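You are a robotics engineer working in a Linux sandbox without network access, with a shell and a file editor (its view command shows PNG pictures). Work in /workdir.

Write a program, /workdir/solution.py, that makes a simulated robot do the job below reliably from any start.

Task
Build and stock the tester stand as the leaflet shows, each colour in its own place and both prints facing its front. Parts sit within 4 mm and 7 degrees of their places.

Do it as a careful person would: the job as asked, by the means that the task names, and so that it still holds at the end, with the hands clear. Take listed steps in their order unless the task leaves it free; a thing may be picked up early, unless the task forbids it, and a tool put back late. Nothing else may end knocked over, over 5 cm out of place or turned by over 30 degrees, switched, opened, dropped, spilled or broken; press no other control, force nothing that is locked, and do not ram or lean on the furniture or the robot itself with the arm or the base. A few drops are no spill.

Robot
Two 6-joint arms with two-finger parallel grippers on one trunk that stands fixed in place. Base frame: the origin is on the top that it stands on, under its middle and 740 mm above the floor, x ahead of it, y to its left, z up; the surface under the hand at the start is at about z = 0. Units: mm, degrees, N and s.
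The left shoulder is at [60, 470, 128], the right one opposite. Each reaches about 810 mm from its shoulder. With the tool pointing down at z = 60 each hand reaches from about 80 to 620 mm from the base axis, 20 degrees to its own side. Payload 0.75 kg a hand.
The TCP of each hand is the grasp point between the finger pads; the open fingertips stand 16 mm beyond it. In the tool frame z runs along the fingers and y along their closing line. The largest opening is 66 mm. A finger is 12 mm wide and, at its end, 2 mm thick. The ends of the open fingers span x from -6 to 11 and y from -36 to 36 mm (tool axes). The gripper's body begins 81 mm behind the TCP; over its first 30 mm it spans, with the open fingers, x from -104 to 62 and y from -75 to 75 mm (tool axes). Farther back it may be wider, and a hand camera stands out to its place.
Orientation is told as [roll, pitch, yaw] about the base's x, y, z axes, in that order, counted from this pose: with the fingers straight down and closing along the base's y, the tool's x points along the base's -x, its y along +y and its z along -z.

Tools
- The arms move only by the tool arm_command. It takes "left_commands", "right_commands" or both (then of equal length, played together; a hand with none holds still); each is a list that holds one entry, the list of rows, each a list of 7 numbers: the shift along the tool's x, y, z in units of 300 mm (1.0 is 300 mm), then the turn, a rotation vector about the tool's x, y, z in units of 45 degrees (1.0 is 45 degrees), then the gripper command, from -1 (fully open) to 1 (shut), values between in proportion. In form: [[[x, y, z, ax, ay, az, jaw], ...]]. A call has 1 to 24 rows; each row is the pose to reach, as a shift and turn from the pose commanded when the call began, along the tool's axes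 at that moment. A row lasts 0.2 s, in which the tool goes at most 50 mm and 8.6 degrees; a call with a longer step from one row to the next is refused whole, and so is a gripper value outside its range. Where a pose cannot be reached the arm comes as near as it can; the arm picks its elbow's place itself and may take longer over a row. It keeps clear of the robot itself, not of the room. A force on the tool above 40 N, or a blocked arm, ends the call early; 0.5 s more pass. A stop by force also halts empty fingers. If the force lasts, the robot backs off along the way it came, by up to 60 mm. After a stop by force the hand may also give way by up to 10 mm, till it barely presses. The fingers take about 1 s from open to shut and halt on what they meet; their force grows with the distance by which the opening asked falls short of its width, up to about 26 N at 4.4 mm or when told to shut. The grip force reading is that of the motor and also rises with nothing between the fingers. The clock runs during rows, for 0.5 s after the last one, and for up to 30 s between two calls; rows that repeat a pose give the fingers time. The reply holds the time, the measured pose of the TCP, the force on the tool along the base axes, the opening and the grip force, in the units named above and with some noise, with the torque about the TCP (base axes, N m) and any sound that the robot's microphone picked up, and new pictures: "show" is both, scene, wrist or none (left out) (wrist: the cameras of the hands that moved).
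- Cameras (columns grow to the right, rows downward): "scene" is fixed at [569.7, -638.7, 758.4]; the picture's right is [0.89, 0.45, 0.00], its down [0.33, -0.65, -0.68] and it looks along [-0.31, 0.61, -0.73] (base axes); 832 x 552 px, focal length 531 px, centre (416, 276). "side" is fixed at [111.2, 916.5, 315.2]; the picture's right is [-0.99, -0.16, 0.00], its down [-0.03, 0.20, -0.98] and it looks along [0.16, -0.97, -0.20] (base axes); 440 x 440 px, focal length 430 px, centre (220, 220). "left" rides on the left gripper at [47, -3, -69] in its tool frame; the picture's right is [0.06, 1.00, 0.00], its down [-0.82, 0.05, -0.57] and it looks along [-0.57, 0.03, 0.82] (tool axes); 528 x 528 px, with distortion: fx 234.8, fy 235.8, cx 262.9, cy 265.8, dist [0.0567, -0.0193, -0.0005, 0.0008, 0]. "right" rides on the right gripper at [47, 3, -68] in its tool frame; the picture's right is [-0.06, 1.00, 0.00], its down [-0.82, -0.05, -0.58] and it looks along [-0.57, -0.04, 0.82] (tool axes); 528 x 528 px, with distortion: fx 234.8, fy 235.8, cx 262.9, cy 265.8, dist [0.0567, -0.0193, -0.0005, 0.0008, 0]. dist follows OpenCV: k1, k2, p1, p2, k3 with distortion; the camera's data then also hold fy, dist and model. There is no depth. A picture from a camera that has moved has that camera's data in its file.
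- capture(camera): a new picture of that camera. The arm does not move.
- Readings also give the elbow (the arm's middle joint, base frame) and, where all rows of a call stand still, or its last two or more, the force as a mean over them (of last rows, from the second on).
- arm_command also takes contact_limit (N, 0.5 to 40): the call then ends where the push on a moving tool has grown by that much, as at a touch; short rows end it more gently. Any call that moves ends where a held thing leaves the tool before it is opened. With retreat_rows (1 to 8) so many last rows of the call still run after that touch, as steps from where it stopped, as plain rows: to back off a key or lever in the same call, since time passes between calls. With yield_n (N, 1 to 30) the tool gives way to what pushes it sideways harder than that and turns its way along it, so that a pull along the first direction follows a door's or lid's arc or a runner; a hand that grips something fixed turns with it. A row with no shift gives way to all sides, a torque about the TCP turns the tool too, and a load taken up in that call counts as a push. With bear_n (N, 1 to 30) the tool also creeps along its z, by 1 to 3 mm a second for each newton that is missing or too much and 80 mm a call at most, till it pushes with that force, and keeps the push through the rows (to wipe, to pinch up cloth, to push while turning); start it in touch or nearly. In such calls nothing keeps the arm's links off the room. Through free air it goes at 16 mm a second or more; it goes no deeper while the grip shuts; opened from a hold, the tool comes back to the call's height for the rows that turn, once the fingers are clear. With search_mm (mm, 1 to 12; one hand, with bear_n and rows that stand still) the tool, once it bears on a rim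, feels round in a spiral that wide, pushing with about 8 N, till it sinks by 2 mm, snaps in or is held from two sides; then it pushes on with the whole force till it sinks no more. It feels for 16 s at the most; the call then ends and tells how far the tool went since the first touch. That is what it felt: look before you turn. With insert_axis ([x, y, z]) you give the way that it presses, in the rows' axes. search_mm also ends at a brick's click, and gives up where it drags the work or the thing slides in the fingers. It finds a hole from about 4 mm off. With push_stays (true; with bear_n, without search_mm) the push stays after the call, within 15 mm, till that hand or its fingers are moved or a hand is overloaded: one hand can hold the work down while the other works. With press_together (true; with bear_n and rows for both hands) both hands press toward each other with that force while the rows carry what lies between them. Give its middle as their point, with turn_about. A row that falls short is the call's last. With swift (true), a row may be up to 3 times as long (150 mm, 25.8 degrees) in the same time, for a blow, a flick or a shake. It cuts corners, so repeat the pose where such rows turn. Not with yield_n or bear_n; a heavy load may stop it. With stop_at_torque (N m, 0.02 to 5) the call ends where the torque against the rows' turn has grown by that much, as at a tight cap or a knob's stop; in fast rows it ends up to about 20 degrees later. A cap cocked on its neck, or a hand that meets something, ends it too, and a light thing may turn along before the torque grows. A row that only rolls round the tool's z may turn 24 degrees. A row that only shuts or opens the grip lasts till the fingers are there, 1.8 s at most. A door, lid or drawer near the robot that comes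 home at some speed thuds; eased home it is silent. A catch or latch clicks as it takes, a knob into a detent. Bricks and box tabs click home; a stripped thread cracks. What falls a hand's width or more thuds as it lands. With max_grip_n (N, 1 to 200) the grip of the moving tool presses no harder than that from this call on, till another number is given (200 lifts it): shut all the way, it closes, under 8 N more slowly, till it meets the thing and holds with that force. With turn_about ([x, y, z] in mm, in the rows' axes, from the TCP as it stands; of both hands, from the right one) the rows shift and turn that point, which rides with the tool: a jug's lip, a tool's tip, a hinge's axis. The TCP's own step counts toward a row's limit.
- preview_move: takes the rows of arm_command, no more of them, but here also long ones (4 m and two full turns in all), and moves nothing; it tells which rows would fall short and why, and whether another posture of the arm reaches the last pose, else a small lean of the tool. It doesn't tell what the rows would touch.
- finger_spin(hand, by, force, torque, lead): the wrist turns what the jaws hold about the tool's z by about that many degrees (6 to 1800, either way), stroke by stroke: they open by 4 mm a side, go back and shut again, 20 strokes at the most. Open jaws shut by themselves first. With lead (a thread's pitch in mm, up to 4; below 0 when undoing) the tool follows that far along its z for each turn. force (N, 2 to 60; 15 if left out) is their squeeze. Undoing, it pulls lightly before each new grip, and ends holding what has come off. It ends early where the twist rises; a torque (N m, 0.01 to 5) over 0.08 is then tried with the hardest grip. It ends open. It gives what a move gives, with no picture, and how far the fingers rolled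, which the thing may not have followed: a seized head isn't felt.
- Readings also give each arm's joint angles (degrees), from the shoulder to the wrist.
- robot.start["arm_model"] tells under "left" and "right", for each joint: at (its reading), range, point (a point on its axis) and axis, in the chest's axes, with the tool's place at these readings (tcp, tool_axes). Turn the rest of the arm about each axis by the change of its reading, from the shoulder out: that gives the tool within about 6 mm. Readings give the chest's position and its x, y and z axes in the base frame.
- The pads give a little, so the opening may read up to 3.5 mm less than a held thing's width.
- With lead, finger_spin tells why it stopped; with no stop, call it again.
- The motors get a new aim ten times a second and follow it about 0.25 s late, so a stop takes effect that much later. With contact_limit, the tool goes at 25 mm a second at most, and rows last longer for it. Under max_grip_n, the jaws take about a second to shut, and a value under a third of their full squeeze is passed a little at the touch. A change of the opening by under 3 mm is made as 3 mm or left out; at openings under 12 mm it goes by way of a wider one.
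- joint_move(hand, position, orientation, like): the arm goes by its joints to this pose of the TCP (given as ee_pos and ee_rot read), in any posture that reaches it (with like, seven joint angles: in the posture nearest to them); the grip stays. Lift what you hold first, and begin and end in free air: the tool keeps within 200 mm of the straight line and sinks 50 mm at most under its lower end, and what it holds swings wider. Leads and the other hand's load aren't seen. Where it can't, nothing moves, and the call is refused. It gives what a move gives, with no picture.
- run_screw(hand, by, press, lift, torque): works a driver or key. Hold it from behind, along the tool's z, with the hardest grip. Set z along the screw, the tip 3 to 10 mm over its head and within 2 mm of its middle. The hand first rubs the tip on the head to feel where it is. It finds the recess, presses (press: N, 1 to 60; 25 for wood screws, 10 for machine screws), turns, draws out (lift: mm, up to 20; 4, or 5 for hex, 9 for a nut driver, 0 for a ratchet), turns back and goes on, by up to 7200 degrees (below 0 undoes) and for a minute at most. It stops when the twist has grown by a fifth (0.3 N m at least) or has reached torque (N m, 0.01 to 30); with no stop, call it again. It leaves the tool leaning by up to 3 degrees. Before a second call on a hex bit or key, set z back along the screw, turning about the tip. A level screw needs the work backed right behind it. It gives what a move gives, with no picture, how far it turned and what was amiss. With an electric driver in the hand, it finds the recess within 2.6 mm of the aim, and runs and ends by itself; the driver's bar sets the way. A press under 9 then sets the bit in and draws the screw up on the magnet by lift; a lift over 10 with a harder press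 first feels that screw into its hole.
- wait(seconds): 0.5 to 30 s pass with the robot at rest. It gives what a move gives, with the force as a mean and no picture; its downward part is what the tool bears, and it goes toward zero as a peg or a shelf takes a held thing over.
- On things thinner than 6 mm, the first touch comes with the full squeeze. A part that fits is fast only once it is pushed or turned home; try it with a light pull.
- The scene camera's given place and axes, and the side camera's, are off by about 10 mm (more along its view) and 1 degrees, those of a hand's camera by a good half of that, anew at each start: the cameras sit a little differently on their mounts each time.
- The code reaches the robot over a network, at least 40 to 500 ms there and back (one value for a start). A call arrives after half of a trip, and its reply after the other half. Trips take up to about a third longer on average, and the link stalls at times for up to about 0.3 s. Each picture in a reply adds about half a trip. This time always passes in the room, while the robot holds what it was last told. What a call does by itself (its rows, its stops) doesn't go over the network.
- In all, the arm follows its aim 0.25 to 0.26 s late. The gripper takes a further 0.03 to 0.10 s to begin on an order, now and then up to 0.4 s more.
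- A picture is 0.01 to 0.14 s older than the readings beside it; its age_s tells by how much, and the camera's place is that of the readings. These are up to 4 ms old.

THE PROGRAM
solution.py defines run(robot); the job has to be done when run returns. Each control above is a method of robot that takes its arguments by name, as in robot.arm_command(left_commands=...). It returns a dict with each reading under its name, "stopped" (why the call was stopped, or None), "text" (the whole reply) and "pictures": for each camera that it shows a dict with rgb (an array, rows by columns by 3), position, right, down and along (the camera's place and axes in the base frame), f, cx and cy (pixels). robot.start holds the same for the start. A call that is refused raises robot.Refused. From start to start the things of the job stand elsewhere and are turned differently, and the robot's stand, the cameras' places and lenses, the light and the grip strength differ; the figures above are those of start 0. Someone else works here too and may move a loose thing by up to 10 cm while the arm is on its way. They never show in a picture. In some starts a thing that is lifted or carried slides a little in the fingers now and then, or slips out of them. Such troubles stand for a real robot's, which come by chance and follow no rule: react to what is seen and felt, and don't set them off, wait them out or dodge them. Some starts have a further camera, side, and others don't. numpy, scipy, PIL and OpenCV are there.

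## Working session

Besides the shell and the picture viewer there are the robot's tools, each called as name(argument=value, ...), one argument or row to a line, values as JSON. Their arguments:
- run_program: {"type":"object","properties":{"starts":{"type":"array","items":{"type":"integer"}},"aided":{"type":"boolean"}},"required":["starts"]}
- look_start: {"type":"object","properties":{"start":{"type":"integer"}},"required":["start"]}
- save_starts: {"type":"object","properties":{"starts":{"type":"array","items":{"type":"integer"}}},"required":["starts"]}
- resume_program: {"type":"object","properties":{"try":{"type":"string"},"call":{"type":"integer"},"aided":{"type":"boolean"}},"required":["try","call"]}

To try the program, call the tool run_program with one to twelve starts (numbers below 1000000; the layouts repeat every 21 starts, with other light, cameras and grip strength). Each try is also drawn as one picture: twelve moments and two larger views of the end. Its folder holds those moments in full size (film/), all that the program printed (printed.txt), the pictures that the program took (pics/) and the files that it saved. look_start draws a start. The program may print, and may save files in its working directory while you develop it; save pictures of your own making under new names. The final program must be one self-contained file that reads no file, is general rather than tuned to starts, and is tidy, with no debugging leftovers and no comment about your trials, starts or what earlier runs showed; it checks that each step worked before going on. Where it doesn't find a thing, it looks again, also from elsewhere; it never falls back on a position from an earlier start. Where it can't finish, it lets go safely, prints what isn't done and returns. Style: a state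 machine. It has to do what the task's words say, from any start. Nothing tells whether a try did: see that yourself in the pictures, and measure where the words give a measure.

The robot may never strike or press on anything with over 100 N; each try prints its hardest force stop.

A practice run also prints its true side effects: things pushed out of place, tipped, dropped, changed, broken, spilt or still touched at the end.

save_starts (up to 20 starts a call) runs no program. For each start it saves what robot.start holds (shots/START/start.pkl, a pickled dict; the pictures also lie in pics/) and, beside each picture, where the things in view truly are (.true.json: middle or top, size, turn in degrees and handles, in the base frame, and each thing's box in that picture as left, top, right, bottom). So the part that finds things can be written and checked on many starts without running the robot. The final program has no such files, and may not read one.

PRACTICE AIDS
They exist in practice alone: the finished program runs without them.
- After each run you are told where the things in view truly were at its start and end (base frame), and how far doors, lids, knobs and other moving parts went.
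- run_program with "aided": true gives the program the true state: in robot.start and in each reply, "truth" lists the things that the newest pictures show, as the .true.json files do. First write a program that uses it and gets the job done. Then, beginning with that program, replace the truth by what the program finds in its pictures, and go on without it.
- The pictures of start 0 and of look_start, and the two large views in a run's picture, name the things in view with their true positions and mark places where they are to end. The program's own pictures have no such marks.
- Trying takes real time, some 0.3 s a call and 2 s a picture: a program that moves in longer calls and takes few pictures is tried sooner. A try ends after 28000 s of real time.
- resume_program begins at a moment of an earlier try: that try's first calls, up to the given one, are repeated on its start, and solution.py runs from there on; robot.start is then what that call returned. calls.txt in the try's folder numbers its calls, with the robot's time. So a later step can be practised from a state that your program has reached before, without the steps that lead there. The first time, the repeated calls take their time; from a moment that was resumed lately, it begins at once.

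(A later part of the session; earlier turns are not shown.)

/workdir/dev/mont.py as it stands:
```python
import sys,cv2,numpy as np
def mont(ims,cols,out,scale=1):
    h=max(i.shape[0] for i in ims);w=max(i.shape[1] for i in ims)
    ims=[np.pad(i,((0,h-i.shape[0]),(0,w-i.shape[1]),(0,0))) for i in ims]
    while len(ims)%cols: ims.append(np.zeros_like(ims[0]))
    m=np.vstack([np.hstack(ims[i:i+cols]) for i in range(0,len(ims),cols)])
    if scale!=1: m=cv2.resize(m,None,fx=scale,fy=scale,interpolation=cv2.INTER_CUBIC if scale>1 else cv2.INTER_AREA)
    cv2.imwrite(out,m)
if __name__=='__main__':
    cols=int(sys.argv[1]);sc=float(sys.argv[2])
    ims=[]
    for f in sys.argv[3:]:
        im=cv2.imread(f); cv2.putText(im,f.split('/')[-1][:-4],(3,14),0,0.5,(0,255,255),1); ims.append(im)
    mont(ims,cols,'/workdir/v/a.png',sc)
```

View /workdir/v/a.png

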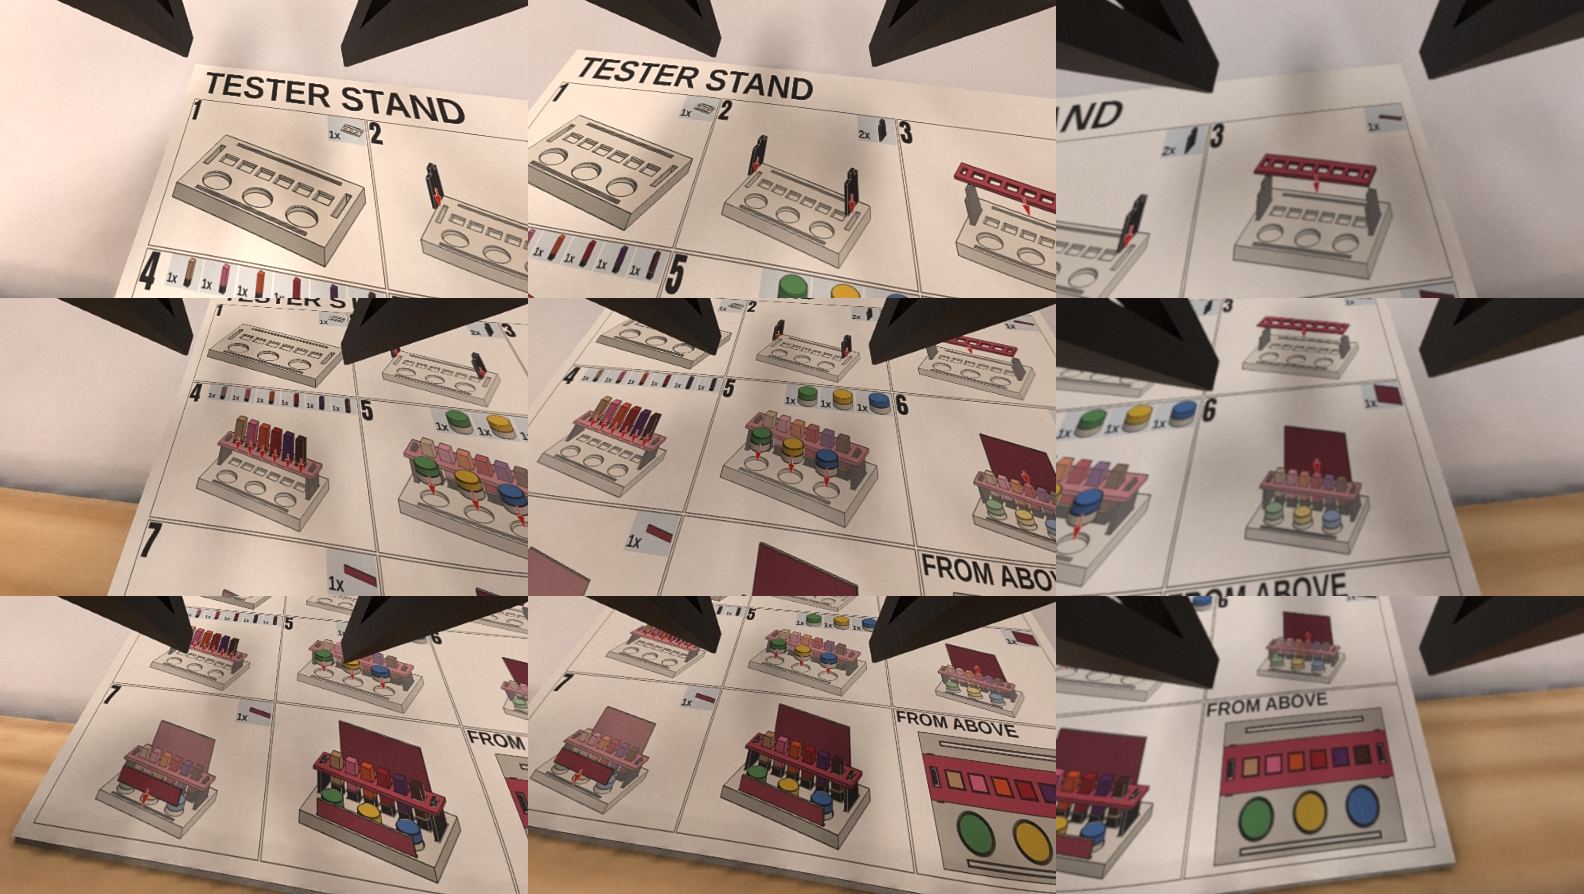

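View /workdir/v/b.png

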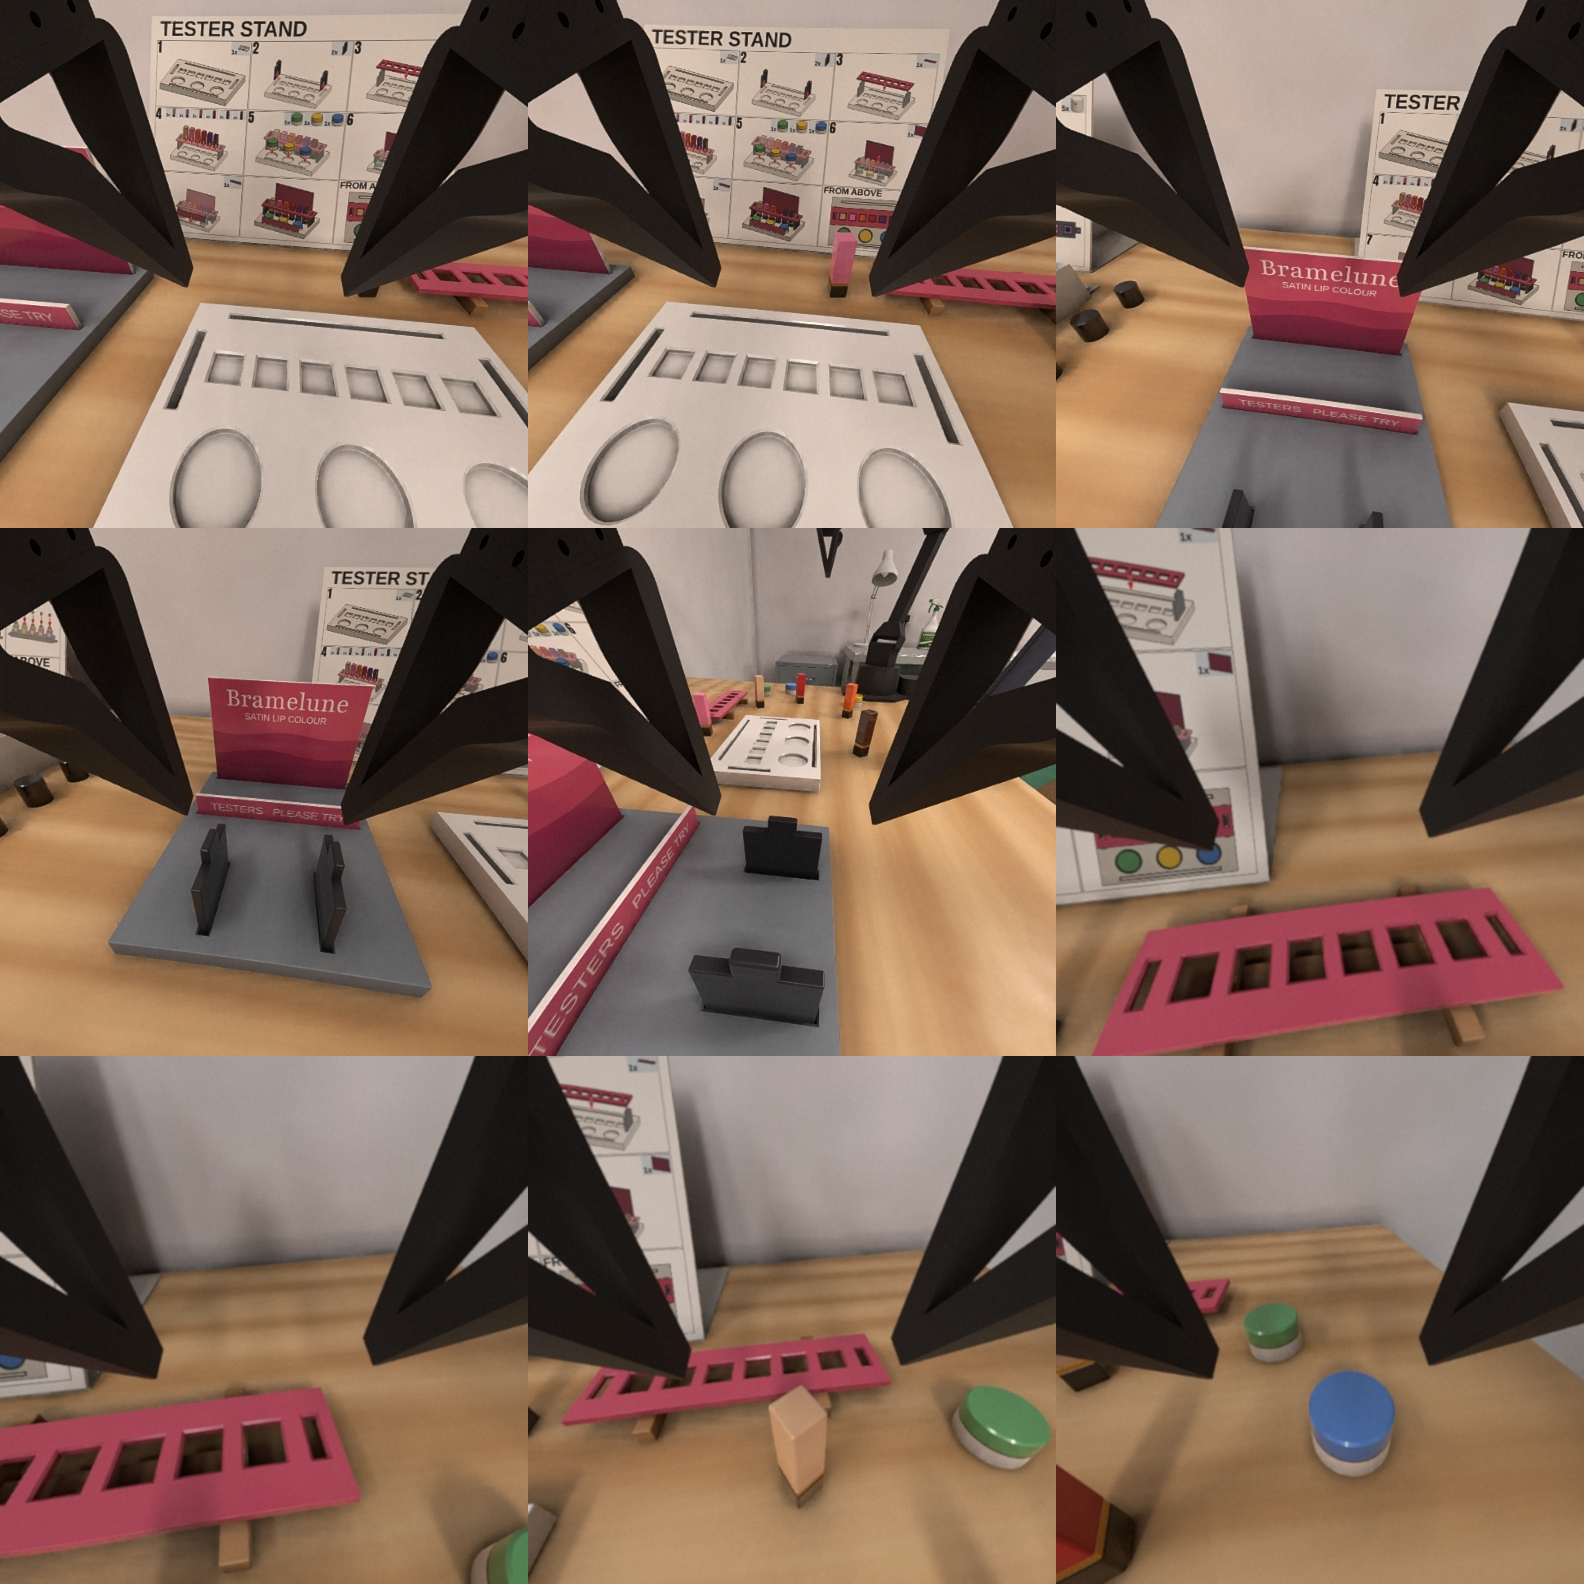

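```bash
cd /workdir; cat > /tmp/a.py <<'E'
import pickle, json, numpy as np, cv2, glob
from scipy.spatial.transform import Rotation as Rot
np.set_printoptions(suppress=True,linewidth=200)
R0=np.diag([-1.,1.,-1.])
def rpy2R(r): return Rot.from_euler('xyz',r,degrees=True).as_matrix()@R0
for i in list(range(26)):
    s=pickle.load(open(f'shots/{i}/start.pkl','rb'))
    out=f'{i} sc f={s["pictures"]["scene"]["f"]:.0f} '
    for h in('left','right'):
        c=s['pictures'][h];R=rpy2R(s[h+'_ee_rot']);p=np.array(s[h+'_ee_pos'])
        out+=f"| {p.round().astype(int)} f={c['f']:.0f} {c['rgb'].shape[:2]} {(R.T@(c['position']-p)).round(0).astype(int)} {(R.T@c['along']).round(2)} k1={c.get('dist',[0])[0]} "
    print(out, s['arm_model']['left']['point'][1], s['chest position'])
E
python3 /tmp/a.py; cat runs/004_start13/pics/000_right.json runs/004_start13/pics/000_left.json
```

```text
0 sc f=531 | [331 121 216] f=235 (528, 528) [ 47  -2 -68] [-0.57  0.03  0.82] k1=0.0567 | [ 303 -182  256] f=235 (528, 528) [ 46   2 -69] [-0.57 -0.04  0.82] k1=0.0567  [60.0, 470.0, 0.0] [0.0, -0.0, 127.8]
1 sc f=739 | [346  65 244] f=235 (528, 528) [ 47  -3 -68] [-0.57  0.03  0.82] k1=0.0567 | [ 295 -194  303] f=235 (528, 528) [ 48   4 -69] [-0.57 -0.03  0.82] k1=0.0567  [60.0, 470.0, 0.0] [-0.2, -0.1, 128.1]
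2 sc f=520 | [320 148 215] f=235 (528, 528) [ 46  -3 -68] [-0.57  0.03  0.82] k1=0.0567 | [280 -71 245] f=235 (528, 528) [ 46   2 -69] [-0.57 -0.03  0.82] k1=0.0567  [60.0, 470.0, 0.0] [-0.1, 0.1, 128.1]
3 sc f=758 | [339  96 216] f=235 (528, 528) [ 47  -2 -68] [-0.57  0.03  0.82] k1=0.0567 | [ 347 -231  217] f=235 (528, 528) [ 46   2 -69] [-0.57 -0.03  0.82] k1=0.0567  [60.0, 470.0, 0.0] [-0.0, 0.0, 128.2]
4 sc f=592 | [349  49 215] f=235 (528, 528) [ 47  -2 -68] [-0.57  0.04  0.82] k1=0.0567 | [ 295 -296  335] f=235 (528, 528) [ 46   3 -69] [-0.57 -0.03  0.82] k1=0.0567  [60.0, 470.0, 0.0] [-0.1, 0.0, 128.1]
5 sc f=740 | [396 470 203] f=235 (528, 528) [ 48  -3 -67] [-0.57  0.04  0.82] k1=0.0567 | [ 286 -306  341] f=235 (528, 528) [ 46   3 -69] [-0.57 -0.03  0.82] k1=0.0567  [60.0, 470.0, 0.0] [0.0, -0.0, 128.0]
6 sc f=758 | [342  86 214] f=235 (528, 528) [ 47  -3 -68] [-0.57  0.04  0.82] k1=0.0567 | [ 322 -145  215] f=235 (528, 528) [ 47   4 -69] [-0.57 -0.03  0.82] k1=0.0567  [60.0, 470.0, 0.0] [0.1, -0.1, 128.1]
7 sc f=758 | [343  76 215] f=235 (528, 528) [ 47  -3 -68] [-0.57  0.03  0.82] k1=0.0567 | [ 295 -194  290] f=235 (528, 528) [ 47   4 -69] [-0.57 -0.03  0.82] k1=0.0567  [60.0, 470.0, 0.0] [-0.1, -0.0, 127.9]
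8 sc f=758 | [289   6 215] f=235 (528, 528) [ 47  -3 -68] [-0.57  0.03  0.82] k1=0.0567 | [ 379 -458  246] f=235 (528, 528) [ 46   2 -69] [-0.57 -0.03  0.82] k1=0.0567  [60.0, 470.0, 0.0] [0.0, -0.0, 128.0]
9 sc f=758 | [333 117 216] f=235 (528, 528) [ 47  -3 -68] [-0.57  0.03  0.82] k1=0.0567 | [ 298 -190  306] f=235 (528, 528) [ 48   3 -69] [-0.57 -0.03  0.82] k1=0.0567  [60.0, 470.0, 0.0] [-0.1, -0.2, 128.0]
10 sc f=758 | [321 145 215] f=235 (528, 528) [ 47  -2 -68] [-0.57  0.03  0.82] k1=0.0567 | [ 323 -142  215] f=235 (528, 528) [ 46   2 -69] [-0.57 -0.03  0.82] k1=0.0567  [60.0, 470.0, 0.0] [0.2, -0.1, 127.9]
11 sc f=580 | [308 173 260] f=235 (528, 528) [ 47  -2 -68] [-0.57  0.03  0.82] k1=0.0567 | [347 -64 215] f=235 (528, 528) [ 46   3 -69] [-0.57 -0.03  0.82] k1=0.0567  [60.0, 470.0, 0.0] [-0.1, 0.0, 127.8]
12 sc f=756 | [362 206 216] f=235 (528, 528) [ 47  -3 -68] [-0.57  0.03  0.82] k1=0.0567 | [342 -85 251] f=235 (528, 528) [ 48   2 -69] [-0.57 -0.03  0.82] k1=0.0567  [60.0, 470.0, 0.0] [-0.1, 0.1, 128.0]
13 sc f=758 | [352  31 214] f=235 (528, 528) [ 47  -3 -68] [-0.57  0.03  0.82] k1=0.0567 | [ 280 -216  300] f=235 (528, 528) [ 47   2 -69] [-0.57 -0.04  0.82] k1=0.0567  [60.0, 470.0, 0.0] [-0.0, 0.0, 128.0]
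14 sc f=758 | [293 198 276] f=235 (528, 528) [ 47  -3 -68] [-0.57  0.03  0.82] k1=0.0567 | [ 334 -111  216] f=235 (528, 528) [ 48   4 -69] [-0.57 -0.04  0.82] k1=0.0567  [60.0, 470.0, 0.0] [-0.1, 0.1, 128.0]
15 sc f=758 | [324 140 216] f=235 (528, 528) [ 47  -3 -68] [-0.58  0.03  0.82] k1=0.0567 | [ 332 -117  239] f=235 (528, 528) [ 48   3 -69] [-0.58 -0.04  0.82] k1=0.0567  [60.0, 470.0, 0.0] [-0.0, 0.1, 127.8]
16 sc f=613 | [284  48 264] f=235 (528, 528) [ 47  -3 -68] [-0.57  0.04  0.82] k1=0.0567 | [ 361 -208  216] f=235 (528, 528) [ 46   3 -69] [-0.57 -0.03  0.82] k1=0.0567  [60.0, 470.0, 0.0] [-0.0, -0.0, 128.0]
17 sc f=758 | [346  66 214] f=235 (528, 528) [ 47  -2 -68] [-0.57  0.04  0.82] k1=0.0567 | [ 278 -218  302] f=235 (528, 528) [ 46   2 -69] [-0.57 -0.03  0.82] k1=0.0567  [60.0, 470.0, 0.0] [-0.1, -0.0, 127.9]
18 sc f=582 | [348  57 214] f=235 (528, 528) [ 47  -3 -68] [-0.57  0.03  0.82] k1=0.0567 | [ 314 -162  215] f=235 (528, 528) [ 48   4 -69] [-0.57 -0.04  0.82] k1=0.0567  [60.0, 470.0, 0.0] [0.0, -0.0, 127.9]
19 sc f=758 | [363 205 217] f=235 (528, 528) [ 48  -3 -68] [-0.57  0.04  0.82] k1=0.0567 | [339 -98 242] f=235 (528, 528) [ 47   4 -69] [-0.57 -0.03  0.82] k1=0.0567  [60.0, 470.0, 0.0] [0.1, -0.1, 128.1]
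20 sc f=629 | [395 470 204] f=235 (528, 528) [ 47  -3 -68] [-0.57  0.03  0.82] k1=0.0567 | [ 272 -318  346] f=235 (528, 528) [ 48   3 -69] [-0.57 -0.03  0.82] k1=0.0567  [60.0, 470.0, 0.0] [-0.1, -0.1, 128.0]
21 sc f=734 | [319 150 243] f=235 (528, 528) [ 47  -3 -68] [-0.57  0.03  0.82] k1=0.0567 | [ 370 -191  216] f=235 (528, 528) [ 47   3 -69] [-0.57 -0.03  0.82] k1=0.0567  [60.0, 470.0, 0.0] [-0.1, 0.1, 128.0]
22 sc f=758 | [329 126 216] f=235 (528, 528) [ 47  -3 -68] [-0.57  0.03  0.82] k1=0.0567 | [ 304 -180  282] f=235 (528, 528) [ 48   3 -69] [-0.57 -0.03  0.82] k1=0.0567  [60.0, 470.0, 0.0] [0.1, -0.0, 127.9]
23 sc f=758 | [369 194 215] f=235 (528, 528) [ 47  -2 -68] [-0.57  0.03  0.82] k1=0.0567 | [340 -94 215] f=235 (528, 528) [ 47   2 -69] [-0.57 -0.04  0.82] k1=0.0567  [60.0, 470.0, 0.0] [-0.1, -0.1, 128.0]
24 sc f=758 | [344  77 215] f=235 (528, 528) [ 48  -3 -68] [-0.57  0.03  0.82] k1=0.0567 | [ 362 -207  217] f=235 (528, 528) [ 47   4 -69] [-0.57 -0.03  0.82] k1=0.0567  [60.0, 470.0, 0.0] [-0.1, 0.0, 127.9]
25 sc f=638 | [287  32 260] f=235 (528, 528) [ 47  -3 -68] [-0.57  0.03  0.82] k1=0.0567 | [ 287 -304  334] f=235 (528, 528) [ 47   4 -69] [-0.57 -0.03  0.82] k1=0.0567  [60.0, 470.0, 0.0] [0.1, -0.1, 128.0]
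{"position": [233.4, -213.4, 369.7], "right": [0.0565, 0.9983, -0.0118], "down": [0.8221, -0.0398, 0.568], "along": [0.5665, -0.0417, -0.8229], "f": 234.8, "cx": 262.9, "cy": 265.8, "fy": 235.8, "dist": [0.0567, -0.0193, -0.0005, 0.0008, 0], "model": "radial", "age_s": 0.044}{"position": [305.4, 28.1, 282.1], "right": [-0.0541, 0.9984, 0.0141], "down": [0.823, 0.0365, 0.5669], "along": [0.5655, 0.0423, -0.8236], "f": 234.8, "cx": 262.9, "cy": 265.8, "fy": 235.8, "dist": [0.0567, -0.0193, -0.0005, 0.0008, 0], "model": "radial", "age_s": 0.056}
```

```bash
cd /workdir; cd runs/004_start13/pics; cat 021_right.json; echo; cat 030_right.json; echo; cat 020_left.json; echo;  python3 -c "
import cv2
for f in ['000_right','021_right','030_right','020_left']: print(cv2.imread(f+'.png').shape)"; cd /workdir; python3 dev/mont.py 4 0.6 runs/004_start13/pics/000_right.png runs/004_start13/pics/030_right.png runs/004_start13/pics/000_left.png runs/004_start13/pics/020_left.png shots/{1,2,3,4}/pics/000_right.png shots/{1,2,3,4}/pics/000_left.png
```

```text
{"position": [366.8, -87.7, 291.8], "right": [0.0367, 0.9984, 0.0441], "down": [-0.0829, -0.041, 0.9957], "along": [0.9959, -0.0402, 0.0813], "f": 234.8, "cx": 262.9, "cy": 265.8, "fy": 235.8, "dist": [0.0567, -0.0193, -0.0005, 0.0008, 0], "model": "radial", "age_s": 0.053}
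{"position": [243.6, -398.4, 137.0], "right": [0.0524, 0.9983, 0.0241], "down": [0.575, -0.0499, 0.8167], "along": [0.8165, -0.029, -0.5766], "f": 234.8, "cx": 262.9, "cy": 265.8, "fy": 235.8, "dist": [0.0567, -0.0193, -0.0005, 0.0008, 0], "model": "radial", "age_s": 0.04}
{"position": [210.2, 301.8, 316.5], "right": [-0.0604, 0.9981, -0.0167], "down": [0.8138, 0.059, 0.5782], "along": [0.578, 0.0214, -0.8157], "f": 234.8, "cx": 262.9, "cy": 265.8, "fy": 235.8, "dist": [0.0567, -0.0193, -0.0005, 0.0008, 0], "model": "radial", "age_s": 0.038}
(528, 528, 3)
(528, 528, 3)
(528, 528, 3)
(528, 528, 3)
```

View /workdir/v/a.png

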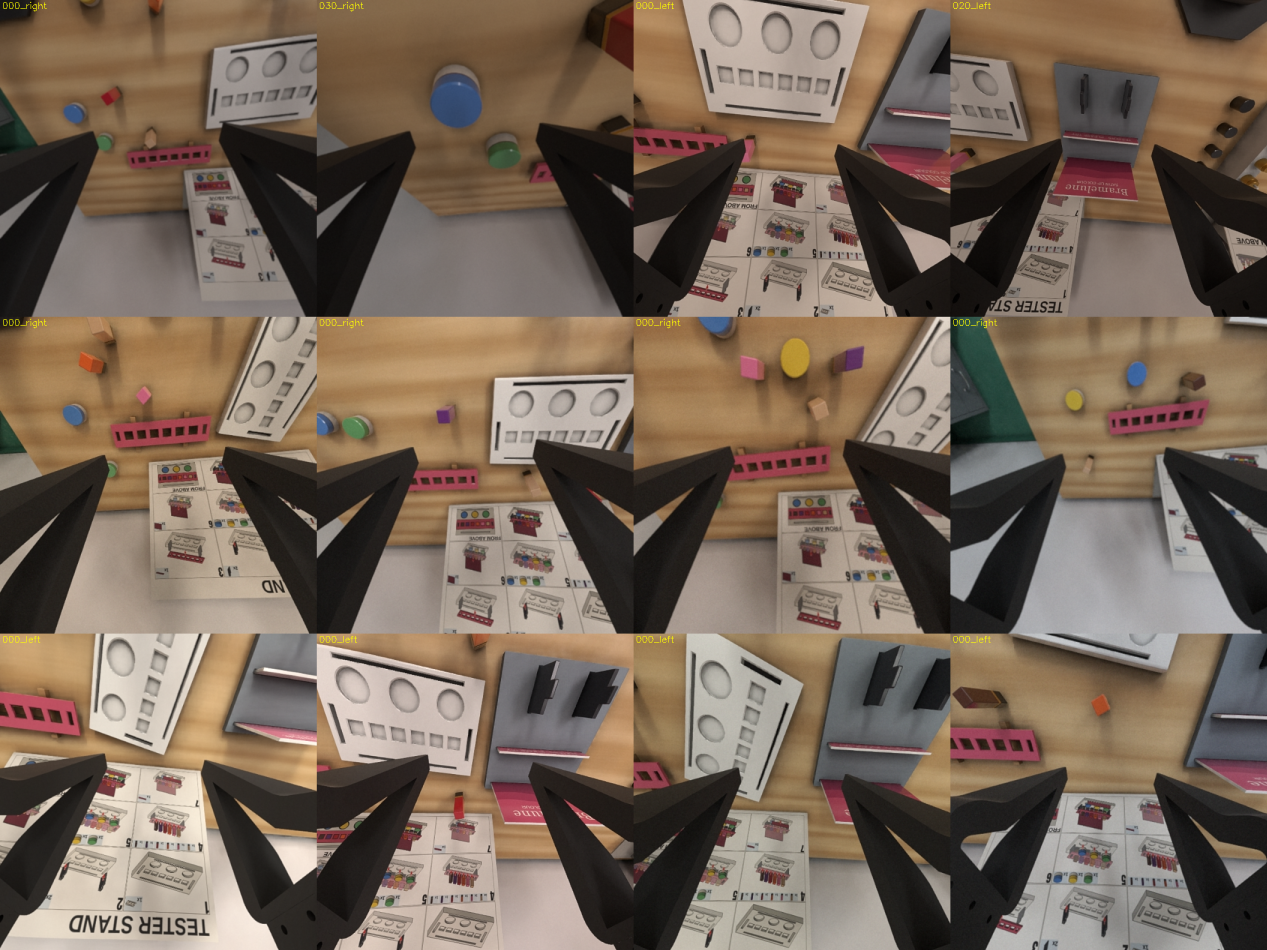

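```bash
cd /workdir; df -h . | tail -1; cat > dev/kin.py <<'E'
import numpy as np
from scipy.spatial.transform import Rotation as Rot
np.set_printoptions(suppress=True,linewidth=200,precision=2)
R0=np.diag([-1.,1.,-1.])
def rpy2R(r): return Rot.from_euler('xyz',r,degrees=True).as_matrix()@R0
def R2rpy(R): return Rot.from_matrix(R@R0).as_euler('xyz',degrees=True)
def T_(R,p):
    T=np.eye(4);T[:3,:3]=R;T[:3,3]=p;return T
def rod(v): 
    return Rot.from_rotvec(v).as_matrix()
IDX=[0,1,3,4,5,6]
class Kin:
    def __init__(s,start,h):
        m=start['arm_model'][h]
        s.at=np.array(m['at'])[IDX]; s.pt=np.array(m['point'])[IDX]+[0,0,128]; s.ax=np.array(m['axis'])[IDX]
        s.ax/=np.linalg.norm(s.ax,axis=1)[:,None]
        U,_,V=np.linalg.svd(np.array(m['tool_axes']).T)
        s.T0=T_(U@V,np.array(m['tcp'])+[0,0,128])
    def fk(s,q,jac=False):
        T=np.eye(4);A=[];P=[]
        for a,p,d in zip(s.ax,s.pt,np.radians(q-s.at)):
            A.append(T[:3,:3]@a);P.append(T[:3,:3]@p+T[:3,3])
            R=rod(a*d);T=T@T_(R,p-R@p)
        T=T@s.T0
        if not jac: return T
        A=np.array(A);P=np.array(P)
        return T,np.vstack([np.cross(A,T[:3,3]-P).T,A.T]),A,P
    def ik(s,T,q):
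        q=np.array(q,float)
        for i in range(30):
            F,J,_,_=s.fk(q,True)
            e=np.r_[T[:3,3]-F[:3,3],Rot.from_matrix(T[:3,:3]@F[:3,:3].T).as_rotvec()]
            W=np.array([1,1,1,200,200,200.])
            d=np.linalg.solve((J*W[:,None]).T@(J*W[:,None])+np.eye(6)*1,(J*W[:,None]).T@(e*W))
            q+=np.degrees(d*min(1,0.3/(abs(d).max()+1e-12)))
            if abs(d).max()<1e-6:break
        return q
E
cat > dev/exp_head.py <<'E'
import pickle
LOG=[]
def keep(o,**kw):
    d={k:v for k,v in o.items() if k not in('pictures','text')}
    d['pictures']={c:{a:b for a,b in p.items() if a!='rgb'} for c,p in o.get('pictures',{}).items()}
    d.update(kw);LOG.append(d)
def save(): pickle.dump(LOG,open('log.pkl','wb'))
class A:
    def __init__(s,robot,h):
        s.r=robot;s.h=h;s.p=np.array(robot.start[h+'_ee_pos']);s.R=rpy2R(robot.start[h+'_ee_rot']);s.j=-1;s.k=Kin(robot.start,h)
        s.q=s.k.at.copy()
    def go(s,p,R,show='none',hold=3,v=30,tag=None,**kw):
        p=np.array(p,float)
        dp=s.R.T@(p-s.p); rv=Rot.from_matrix(s.R.T@R).as_rotvec(degrees=True)
        n=int(max(np.linalg.norm(dp)/v,np.linalg.norm(rv)/8,0))+1
        if n+hold>24:
            s.go((p+s.p)/2,s.R@rod(np.radians(rv/2)),hold=0,v=v,tag=tag,**kw); return s.go(p,R,show,hold,v,tag,**kw)
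        rows=[list(dp*min(1,(i+1)/n)/300)+list(rv*min(1,(i+1)/n)/45)+[s.j] for i in range(n+hold)]
        o=s.r.arm_command(**{s.h+'_commands':[rows]},show=show,**kw)
        s.p=p;s.R=R;s.q=s.k.ik(T_(R,p),np.array(o[s.h+'_joint angles'])[IDX])
        keep(o,hand=s.h,cmd=T_(R,p),qc=s.q.copy(),jaw=s.j,tag=tag)
        if o['stopped']: print(o['text'])
        return o
    def goq(s,q,**kw):
        T=s.k.fk(q); return s.go(T[:3,3],T[:3,:3],**kw)
E
cat > dev/exp1.py <<'E'
def run(robot):
    keep(robot.start,hand=None,tag='start')
    L=A(robot,'left');R=A(robot,'right')
    rng=np.random.default_rng(0)
    pl=[t for t in robot.start['truth'] if t['name']=='tester plinth'][0]['centre']
    for X,Y,sg in((L,R,1),(R,L,-1)):
        Y.go([280,-sg*350,280],rpy2R([0,0,0]))
        X.go([300,sg*150,280],rpy2R([0,-35,0]))
        for j in(-1,-0.4,0.2,0.8,1,-1):
            X.j=j;X.go(X.p,X.R,show='wrist',hold=8,tag='fing')
        X.go([300,sg*100,200],rpy2R([0,0,0]))
        q0=X.q.copy()
        for j in range(6):
            for d in [0.3,0.6,0.9,1.2,1.5,1.8,2.1,2.4,3,2.7,2.4,2.1,1.8,1.5,1.2,0.9,0.6,0.3,0,-0.5,-1,0]:
                q=q0.copy();q[j]+=d;X.goq(q,tag=f'j{j}',hold=2)
        n=0
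        while n<22:
            rpy=[rng.uniform(-15,15),rng.uniform(-15,25),rng.uniform(-120,120)]
            Rm=rpy2R(rpy);z=rng.uniform(110,220)
            al=Rm@np.array([-0.57,0,0.82])*0.6+Rm@np.array([0.82,0,0.57])*0.25
            cam=np.array([pl[0],pl[1],22])-al/-al[2]*(z+68-22)
            p=cam-Rm@[47,0,-68]+rng.normal(0,15,3)
            w=p-Rm[:,2]*200-[60,sg*470,128]
            if np.linalg.norm(w)>585 or p[0]>440 or p[0]<170 or p[2]<110 or (p[1]>110 and p[2]<160): continue
            n+=1
            X.go(p,Rm,show='wrist',tag='cal')
        X.go([300,sg*100,220],rpy2R([0,0,0]))
    save()
E
cat dev/kin.py dev/exp_head.py dev/exp1.py > solution.py
```

```text
/dev/vda        252G  1.6G   80G   2% /
```

run_program(
  starts=[13,17],
  aided=true,
)

```text
start 13: the program ran to its end; ended at 480 s after 330 calls; force stops 0; side effects: none; picture: runs/005_start13/film.png
truly, at the start (base frame, mm): tester plinth middle [313.0, 9.0, 11.0], turned -90.0 degrees; side panel middle [266.0, 340.0, 38.0], turned -90.0 degrees; side panel middle [266.0, 260.0, 38.0], turned -90.0 degrees; header card middle [431.0, 300.0, 72.0], turned -90.0 degrees; front strip middle [356.0, 300.0, 22.0], turned -90.0 degrees; lipstick deck middle [468.0, -201.0, 17.0], turned -90.0 degrees; beige lipstick middle [391.0, -243.0, 37.0], turned -150.0 degrees; pink lipstick middle [450.0, -39.0, 37.0], turned 8.0 degrees; orange lipstick middle [169.0, -207.0, 37.0], turned -124.0 degrees; red lipstick middle [291.0, -309.0, 37.0], turned -67.0 degrees; purple lipstick middle [94.0, 30.0, 37.0], turned -50.0 degrees; brown lipstick middle [165.0, -2.0, 37.0], turned -144.0 degrees; green balm pot middle [404.0, -369.0, 14.0], turned 130.0 degrees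; yellow balm pot middle [141.0, -315.0, 14.0], turned 53.0 degrees; blue balm pot middle [325.0, -412.0, 14.0], turned 26.0 degrees; leaflet middle [631.0, 52.0, 133.0], turned -91.0 degrees
truly, at the end (base frame, mm): tester plinth middle [313.0, 9.0, 11.0], turned -90.0 degrees; side panel middle [266.0, 340.0, 38.0], turned -90.0 degrees; side panel middle [266.0, 260.0, 38.0], turned -90.0 degrees; header card middle [431.0, 300.0, 72.0], turned -90.0 degrees; front strip middle [356.0, 300.0, 22.0], turned -90.0 degrees; lipstick deck middle [468.0, -201.0, 17.0], turned -90.0 degrees; beige lipstick middle [391.0, -243.0, 37.0], turned -150.0 degrees; pink lipstick middle [450.0, -39.0, 37.0], turned 8.0 degrees; orange lipstick middle [169.0, -207.0, 37.0], turned -124.0 degrees; red lipstick middle [291.0, -309.0, 37.0], turned -67.0 degrees; purple lipstick middle [94.0, 30.0, 37.0], turned -50.0 degrees; brown lipstick middle [165.0, -2.0, 37.0], turned -144.0 degrees; green balm pot middle [404.0, -369.0, 14.0], turned 130.0 degrees; yellow balm pot middle [141.0, -315.0, 14.0], turned 53.0 degrees; blue balm pot middle [325.0, -412.0, 14.0], turned 26.0 degrees; wooden rest middle [468.0, -201.0, 7.0], turned -90.0 degrees

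start 17: the program ran to its end; ended at 656 s after 330 calls; force stops 0; side effects: none; picture: runs/005_start17/film.png
truly, at the start (base frame, mm): tester plinth middle [292.0, 41.0, 11.0], turned -92.0 degrees; side panel middle [266.0, 340.0, 38.0], turned -90.0 degrees; side panel middle [266.0, 260.0, 38.0], turned -90.0 degrees; header card middle [431.0, 300.0, 72.0], turned -90.0 degrees; front strip middle [356.0, 300.0, 22.0], turned -90.0 degrees; lipstick deck middle [460.0, -141.0, 17.0], turned -95.0 degrees; beige lipstick middle [388.0, -257.0, 37.0], turned -119.0 degrees; pink lipstick middle [434.0, -316.0, 37.0], turned -148.0 degrees; orange lipstick middle [277.0, -285.0, 37.0], turned 58.0 degrees; red lipstick middle [362.0, -192.0, 37.0], turned -91.0 degrees; purple lipstick middle [108.0, -96.0, 37.0], turned 150.0 degrees; brown lipstick middle [106.0, -52.0, 37.0], turned 118.0 degrees; green balm pot middle [120.0, -288.0, 14.0], turned -41.0 degrees; yellow balm pot middle [291.0, -166.0, 14.0], turned 42.0 degrees; blue balm pot middle [260.0, -349.0, 14.0], turned 34.0 degrees; leaflet middle [621.0, 41.0, 133.0], turned -91.0 degrees
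truly, at the end (base frame, mm): tester plinth middle [292.0, 41.0, 11.0], turned -92.0 degrees; side panel middle [266.0, 340.0, 38.0], turned -90.0 degrees; side panel middle [266.0, 260.0, 38.0], turned -90.0 degrees; header card middle [431.0, 300.0, 72.0], turned -90.0 degrees; front strip middle [356.0, 300.0, 22.0], turned -90.0 degrees; lipstick deck middle [460.0, -141.0, 17.0], turned -95.0 degrees; beige lipstick middle [388.0, -257.0, 37.0], turned -119.0 degrees; pink lipstick middle [434.0, -316.0, 37.0], turned -148.0 degrees; orange lipstick middle [277.0, -285.0, 37.0], turned 58.0 degrees; red lipstick middle [362.0, -192.0, 37.0], turned -91.0 degrees; purple lipstick middle [108.0, -96.0, 37.0], turned 150.0 degrees; brown lipstick middle [106.0, -52.0, 37.0], turned 118.0 degrees; green balm pot middle [120.0, -288.0, 14.0], turned -41.0 degrees; yellow balm pot middle [291.0, -166.0, 14.0], turned 42.0 degrees; blue balm pot middle [260.0, -349.0, 14.0], turned 34.0 degrees; wooden rest middle [460.0, -141.0, 7.0], turned -95.0 degrees
```

```bash
cd /workdir; ls runs/005_start13; cat > /tmp/a.py <<'E'
import sys,pickle;sys.path.insert(0,'dev')
from kin import *
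log=pickle.load(open('runs/005_start13/log.pkl','rb'))
k=Kin(log[0],'left')
for j in (0,1,2,4):
    print('joint',j)
    for o in log:
        if o['tag']==f'j{j}' and o['hand']=='left':
            q=np.array(o['left_joint angles'])[IDX]
            T=T_(rpy2R(o['left_ee_rot']),o['left_ee_pos'])
            F,J,_,_=k.fk(q,True)
            tau=J.T@np.r_[np.array(o['left_contact_force'])/1000,o['left_ft_torque']]
            print(o['qc'][j].round(2),q[j],(o['qc']-q).round(1),tau.round(2),(F[:3,3]-T[:3,3]).round(1))
E
python3 /tmp/a.py | awk 'NR<=47 || NR%2==0'
```

```text
calls.txt
film
film.png
log.pkl
pics
printed.txt
solution.py
joint 0
57.32 57.0 [ 0.3  0.4 -0.2  0.   0.  -0. ] [-0.49  0.82  1.97 -0.25  1.02  0.02] [0.2 0.2 0.1]
57.62 57.4 [ 0.2  0.4 -0.2  0.   0.  -0. ] [-0.36  0.73  1.53 -0.22  0.72 -0.02] [-0.2  0.  -0. ]
57.92 57.7 [ 0.2  0.4 -0.2  0.   0.  -0. ] [ 0.08  0.1   1.13 -0.07  0.75 -0.02] [ 0.   0.4 -0.4]
58.22 58.1 [ 0.1  0.4 -0.1  0.  -0.1 -0. ] [-0.3   0.33  0.66 -0.19  0.21  0.02] [-0.3  0.1  0.3]
58.52 58.3 [ 0.2  0.4 -0.1  0.  -0.1 -0. ] [ 0.4  -0.01  0.26  0.11  0.18  0.01] [-0.1  0.1  0.2]
58.82 58.5 [ 0.3  0.4 -0.1  0.  -0.1 -0. ] [ 0.08  0.26  0.67 -0.01  0.25 -0.01] [0.  0.3 0.2]
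59.12 58.9 [ 0.2  0.4 -0.2 -0.1  0.1 -0. ] [-0.46  0.1  -0.66 -0.28 -0.48 -0.01] [-0.1  0.  -0. ]
59.42 59.1 [ 0.3  0.4 -0.2 -0.1  0.1  0.1] [ 0.21  0.1  -0.33  0.03 -0.42  0.02] [-0.   0.3 -0. ]
60.02 59.7 [ 0.3  0.4 -0.2 -0.1  0.1  0.2] [-0.13  0.6   0.76 -0.12  0.16 -0.03] [ 0.1  0.2 -0. ]
59.72 59.7 [ 0.   0.4 -0.2 -0.1  0.   0.2] [ 0.02 -0.17 -0.48 -0.03 -0.27 -0.  ] [-0.1  0.5 -0. ]
59.42 59.4 [ 0.   0.4 -0.2 -0.1  0.   0.2] [-0.32 -0.18 -0.17 -0.15 -0.08 -0.01] [-0.   0.3  0.1]
59.12 59.1 [ 0.   0.4 -0.2 -0.1  0.   0.2] [-0.07 -0.04 -0.05 -0.07 -0.14 -0.01] [-0.   0.4  0.1]
58.82 59.1 [-0.3  0.4 -0.2  0.2  0.   0.1] [-0.09 -0.19 -0.23  0.01 -0.17  0.  ] [-0.2 -0.1  0.2]
58.52 58.8 [-0.3  0.4 -0.2  0.2  0.   0.1] [-0.01  0.56  0.86  0.01  0.32  0.04] [-0.5  0.1 -0. ]
58.22 58.4 [-0.2  0.4 -0.2  0.2 -0.1  0.1] [-0.08  0.88  1.51 -0.07  0.61 -0.03] [ 0.2  0.4 -0. ]
57.92 58.1 [-0.2  0.3 -0.2  0.2  0.   0.1] [-0.05  0.05 -0.43 -0.08 -0.25 -0.  ] [-0.1  0.4 -0.8]
57.62 57.8 [-0.2  0.3 -0.2  0.1  0.1  0.1] [ 0.14  0.13 -0.1   0.03 -0.22 -0.01] [-0.2 -0.3 -0.6]
57.32 57.5 [-0.2  0.3 -0.2  0.1  0.1  0.1] [-0.19 -0.35 -0.39 -0.16 -0.15 -0.02] [-0.2 -0.  -0.5]
57.02 57.2 [-0.2  0.3 -0.2  0.1  0.1  0.1] [-0.05 -0.14 -0.38 -0.08 -0.23  0.01] [-0.2 -0.4 -0.4]
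56.52 56.6 [-0.1  0.3 -0.2  0.1  0.1  0.1] [ 0.37 -0.32 -1.14  0.11 -0.69 -0.01] [-0.  -0.1 -0.3]
56.02 56.2 [-0.2  0.3 -0.2  0.1  0.1  0.1] [ 0.14  0.4   0.37  0.    0.04 -0.01] [-0.2 -0.5 -0.3]
57.02 57.0 [ 0.   0.3 -0.2  0.   0.1 -0.1] [ 0.19 -0.31 -0.65  0.04 -0.23  0.01] [-0.1 -0.2 -0.3]
joint 1
16.55 16.0 [ 0.   0.6 -0.2  0.   0.1 -0.1] [ 0.67  0.4   1.11  0.23  0.66 -0.01] [-0.2 -0.  -0.2]
16.85 16.1 [ 0.   0.8 -0.2  0.   0.1 -0.1] [-0.11  0.48  1.03 -0.09  0.49  0.  ] [-0.1 -0.3 -0.1]
17.15 16.3 [ 0.   0.9 -0.2  0.   0.1 -0.1] [-0.23 -0.38 -0.08 -0.14  0.28 -0.01] [-0.1 -0.3 -0.4]
17.45 16.5 [ 0.   1.  -0.2  0.   0.2 -0.1] [-0.04 -0.67 -0.31 -0.07  0.23 -0.02] [-0.2 -0.1  0.5]
17.75 17.0 [ 0.   0.8 -0.3  0.   0.3 -0.1] [-0.18 -0.41  0.43 -0.11  0.62  0.02] [-0.3 -0.1 -0. ]
18.05 17.1 [ 0.   1.  -0.3  0.   0.3 -0.1] [ 0.01 -0.56  0.09 -0.02  0.38 -0.02] [-0.3 -0.   0.2]
18.35 17.9 [ 0.   0.5 -0.3  0.   0.1 -0.1] [ 0.05  0.1   1.13  0.    0.76 -0.01] [-0.1 -0.  -0.6]
18.65 18.0 [ 0.   0.7 -0.2  0.   0.1 -0.1] [-0.16  0.11  1.03 -0.09  0.85  0.03] [-0.2 -0.3  0.4]
19.25 18.3 [ 0.   1.  -0.3  0.   0.2 -0.1] [ 0.27 -0.75 -0.32  0.09  0.24  0.  ] [-0.3  0.1  0.1]
18.95 18.4 [ 0.   0.6 -0.3  0.   0.2 -0.1] [-0.14 -0.12  0.49 -0.1   0.4  -0.02] [-0.2  0.1 -0.5]
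18.65 18.4 [ 0.   0.3 -0.3  0.   0.2 -0.1] [-0.28 -0.52 -0.22 -0.15  0.08  0.01] [-0.2  0.1 -0.5]
18.35 18.4 [ 0.  -0.  -0.3 -0.1  0.2 -0.1] [ 0.12 -0.01 -0.4   0.01 -0.29 -0.02] [-0.2 -0.  -0.5]
18.05 18.3 [ 0.  -0.2 -0.2 -0.1  0.1 -0.1] [ 0.29  0.82  0.67  0.08 -0.03 -0.03] [-0.1 -0.3  0.6]
17.75 18.3 [ 0.  -0.5 -0.3  0.   0.1 -0.1] [ 0.02  0.38 -1.29  0.05 -1.22 -0.  ] [-0.4  0.2 -0. ]
17.45 18.0 [ 0.  -0.5 -0.3  0.   0.1 -0.1] [-0.15  0.28 -1.42 -0.   -1.2  -0.  ] [-0.4  0.1 -0.2]
17.15 18.0 [ 0.  -0.8 -0.3  0.   0.1 -0.1] [-0.28  1.   -0.14 -0.08 -0.77 -0.01] [-0.4 -0.  -0.5]
16.85 17.6 [ 0.  -0.7 -0.2  0.1  0.  -0.1] [ 0.2   0.81 -0.7   0.17 -1.02  0.01] [ 0.1 -0.2  0.2]
16.55 17.4 [ 0.  -0.8 -0.2 -0.1 -0.1 -0.1] [-0.09  1.06 -0.04 -0.1  -0.71 -0.05] [-0.3  0.1 -0.5]
16.25 17.1 [ 0.  -0.8 -0.2 -0.1 -0.1 -0.1] [-0.18  0.86 -0.01 -0.03 -0.6   0.01] [-0.5 -0.  -0.3]
15.75 16.2 [ 0.  -0.4 -0.2  0.  -0.1 -0.1] [-0.11  0.34 -0.97 -0.01 -0.91 -0.  ] [-0.2  0.1 -0. ]
15.25 16.0 [ 0.  -0.7 -0.2  0.  -0.1 -0.1] [ 0.3   0.82 -0.61  0.2  -0.94 -0.01] [-0.3  0.2  0.1]
16.25 16.0 [ 0.   0.3 -0.3 -0.1  0.2 -0.1] [-0.09 -0.63 -1.41 -0.12 -0.66  0.02] [-0.2 -0.1 -0.1]
joint 2
73.97 74.2 [ 0.   0.3 -0.2 -0.1  0.2 -0.1] [ 0.03 -0.88 -1.46 -0.09 -0.68 -0.04] [-0.5 -0.  -0.2]
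74.57 75.1 [ 0.   0.3 -0.5 -0.1  0.4 -0.1] [-0.14 -0.06 -0.5  -0.09 -0.49  0.02] [-0.  -0.1  0.1]
75.17 75.5 [ 0.   0.4 -0.3  0.1  0.4 -0.1] [-0.46 -0.34 -0.75 -0.23 -0.41  0.01] [-0.3  0.1  0.1]
75.77 76.4 [ 0.   0.4 -0.6  0.1  0.4 -0.1] [ 0.25 -0.57 -1.6   0.09 -0.85  0.01] [-0.2  0.1  0.2]
76.67 76.8 [ 0.   0.4 -0.1  0.   0.4 -0.1] [ 0.1  -0.13 -1.06  0.03 -0.83  0.02] [-0.3 -0.2  0.3]
76.07 76.8 [ 0.   0.4 -0.7  0.   0.1 -0.1] [ 0.08  0.36  1.16 -0.04  0.72 -0.06] [ 0.1 -0.1  0. ]
75.47 76.1 [ 0.   0.4 -0.6  0.1  0.1 -0.1] [-0.3   0.54  1.8  -0.11  1.05 -0.04] [-0.   0.2  0.5]
74.87 75.1 [ 0.   0.3 -0.2  0.1 -0.1 -0.1] [ 0.4   0.59  1.48  0.21  0.79 -0.03] [ 0.2  0.2 -0.3]
74.27 74.7 [ 0.   0.3 -0.4 -0.1  0.  -0.1] [0.39 0.62 1.13 0.14 0.67 0.01] [ 0.3  0.  -0.1]
73.67 74.0 [-0.1  0.3 -0.3  0.  -0.1 -0.1] [-0.06  0.78  1.49 -0.08  0.71 -0.01] [-0.   0.   0.1]
72.67 73.4 [-0.1  0.3 -0.7 -0.1  0.1 -0.1] [ 0.03  0.48  1.49 -0.05  0.94 -0.  ] [-0.2  0.  -0.4]
joint 4
90.71 90.6 [ 0.   0.3 -0.2  0.1  0.1 -0.1] [ 0.13  0.13  0.38  0.02  0.14 -0.04] [-0.1  0.3 -0.1]
91.31 90.9 [ 0.   0.3 -0.4  0.1  0.4 -0.1] [ 0.1  -0.41 -0.72  0.03 -0.48 -0.02] [ 0.   0.1 -0.3]
91.91 91.6 [ 0.   0.3 -0.4  0.1  0.3 -0.1] [-0.1   0.1   0.31 -0.07  0.07  0.02] [-0.1  0.  -0.1]
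92.51 92.2 [ 0.   0.3 -0.5  0.1  0.3 -0.1] [-0.21 -0.01 -0.62 -0.14 -0.61  0.01] [-0.1  0.3 -0.2]
92.81 92.8 [ 0.   0.3 -0.5  0.   0.  -0.1] [-0.2   0.11 -0.43 -0.1  -0.31  0.  ] [-0.1  0.3 -0.3]
92.21 92.1 [ 0.   0.3 -0.4 -0.1  0.1 -0.1] [ 0.17 -0.67 -0.91  0.01 -0.25 -0.01] [ 0.2  0.2 -0.2]
91.61 91.4 [ 0.   0.3 -0.4 -0.1  0.2 -0.1] [ 0.47  0.41 -0.12  0.17 -0.17 -0.01] [-0.3 -0.3 -0.2]
91.01 90.7 [ 0.   0.3 -0.4  0.   0.3 -0.1] [-0.29 -0.38 -0.96 -0.06 -0.41  0.01] [-0.5 -0.1 -0.2]
90.41 90.6 [ 0.   0.3 -0.4  0.  -0.2 -0.1] [ 0.24  0.66  1.44  0.03  0.9  -0.01] [-0.2 -0.1 -0.3]
89.61 89.9 [ 0.1  0.3 -0.4  0.  -0.3 -0.1] [-0.11  0.16  0.85 -0.1   0.67  0.03] [-0.  -0.  -0.3]
90.11 89.5 [ 0.1  0.3 -0.3  0.1  0.6 -0.1] [-0.14 -0.15 -0.12 -0.13 -0.06 -0.02] [ 0.2 -0.2 -0. ]
```

```bash
cd /workdir; cat > dev/ld.py <<'E'
import sys,pickle,glob,cv2,json
sys.path.insert(0,'/workdir/dev')
from kin import *
from mont import mont
def load(d):
    log=pickle.load(open(d+'/log.pkl','rb'))
    fs={c:sorted(glob.glob(d+f'/pics/*_{c}.png')) for c in('left','right','scene','side')}
    n={c:0 for c in fs}
    for o in log:
        for c,p in o['pictures'].items():
            p['file']=fs[c][n[c]];n[c]+=1
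    return log
def rgb(p): return cv2.imread(p['file'])[:,:,::-1].copy()
def camT(p):
    U,_,V=np.linalg.svd(np.array([p['right'],p['down'],p['along']]).T)
    return T_(U@V,p['position'])
def proj(p,Pc):
    x=Pc[...,0]/Pc[...,2];y=Pc[...,1]/Pc[...,2]
    if 'dist' in p:
        k1,k2,p1,p2,k3=p['dist'];r=x*x+y*y;g=1+r*(k1+r*(k2+r*k3))
        x,y=x*g+2*p1*x*y+p2*(r+2*x*x),y*g+p1*(r+2*y*y)+2*p2*x*y
    return np.stack([x*p['f']+p['cx'],y*p.get('fy',p['f'])+p['cy']],-1)
def tr(T,P): return P@T[:3,:3].T+T[:3,3]
inv=np.linalg.inv
def Rz(d): return rod(np.radians([0,0,d]))
E
python3 - <<'E'
import sys;sys.path.insert(0,'/workdir/dev')
from ld import *
log=load('runs/005_start17')
ims=[]
for o in log:
    if o['tag']=='cal' and o['hand']=='left':
        p=o['pictures']['left'];im=cv2.imread(p['file'])
        T=inv(camT(p))@T_(Rz(-92),[292,41,22])
        uv=proj(p,tr(T,np.array([[-116,-77,0],[116,-77,0],[116,77,0],[-116,77,0.]])))
        cv2.polylines(im,[uv.round().astype(np.int32)],True,(0,255,0),1)
        ims.append(im)
mont(ims[:6],3,'v/a.png')
E
```

```text
Traceback (most recent call last):
  File "<stdin>", line 7, in <module>
KeyError: 'left'
```

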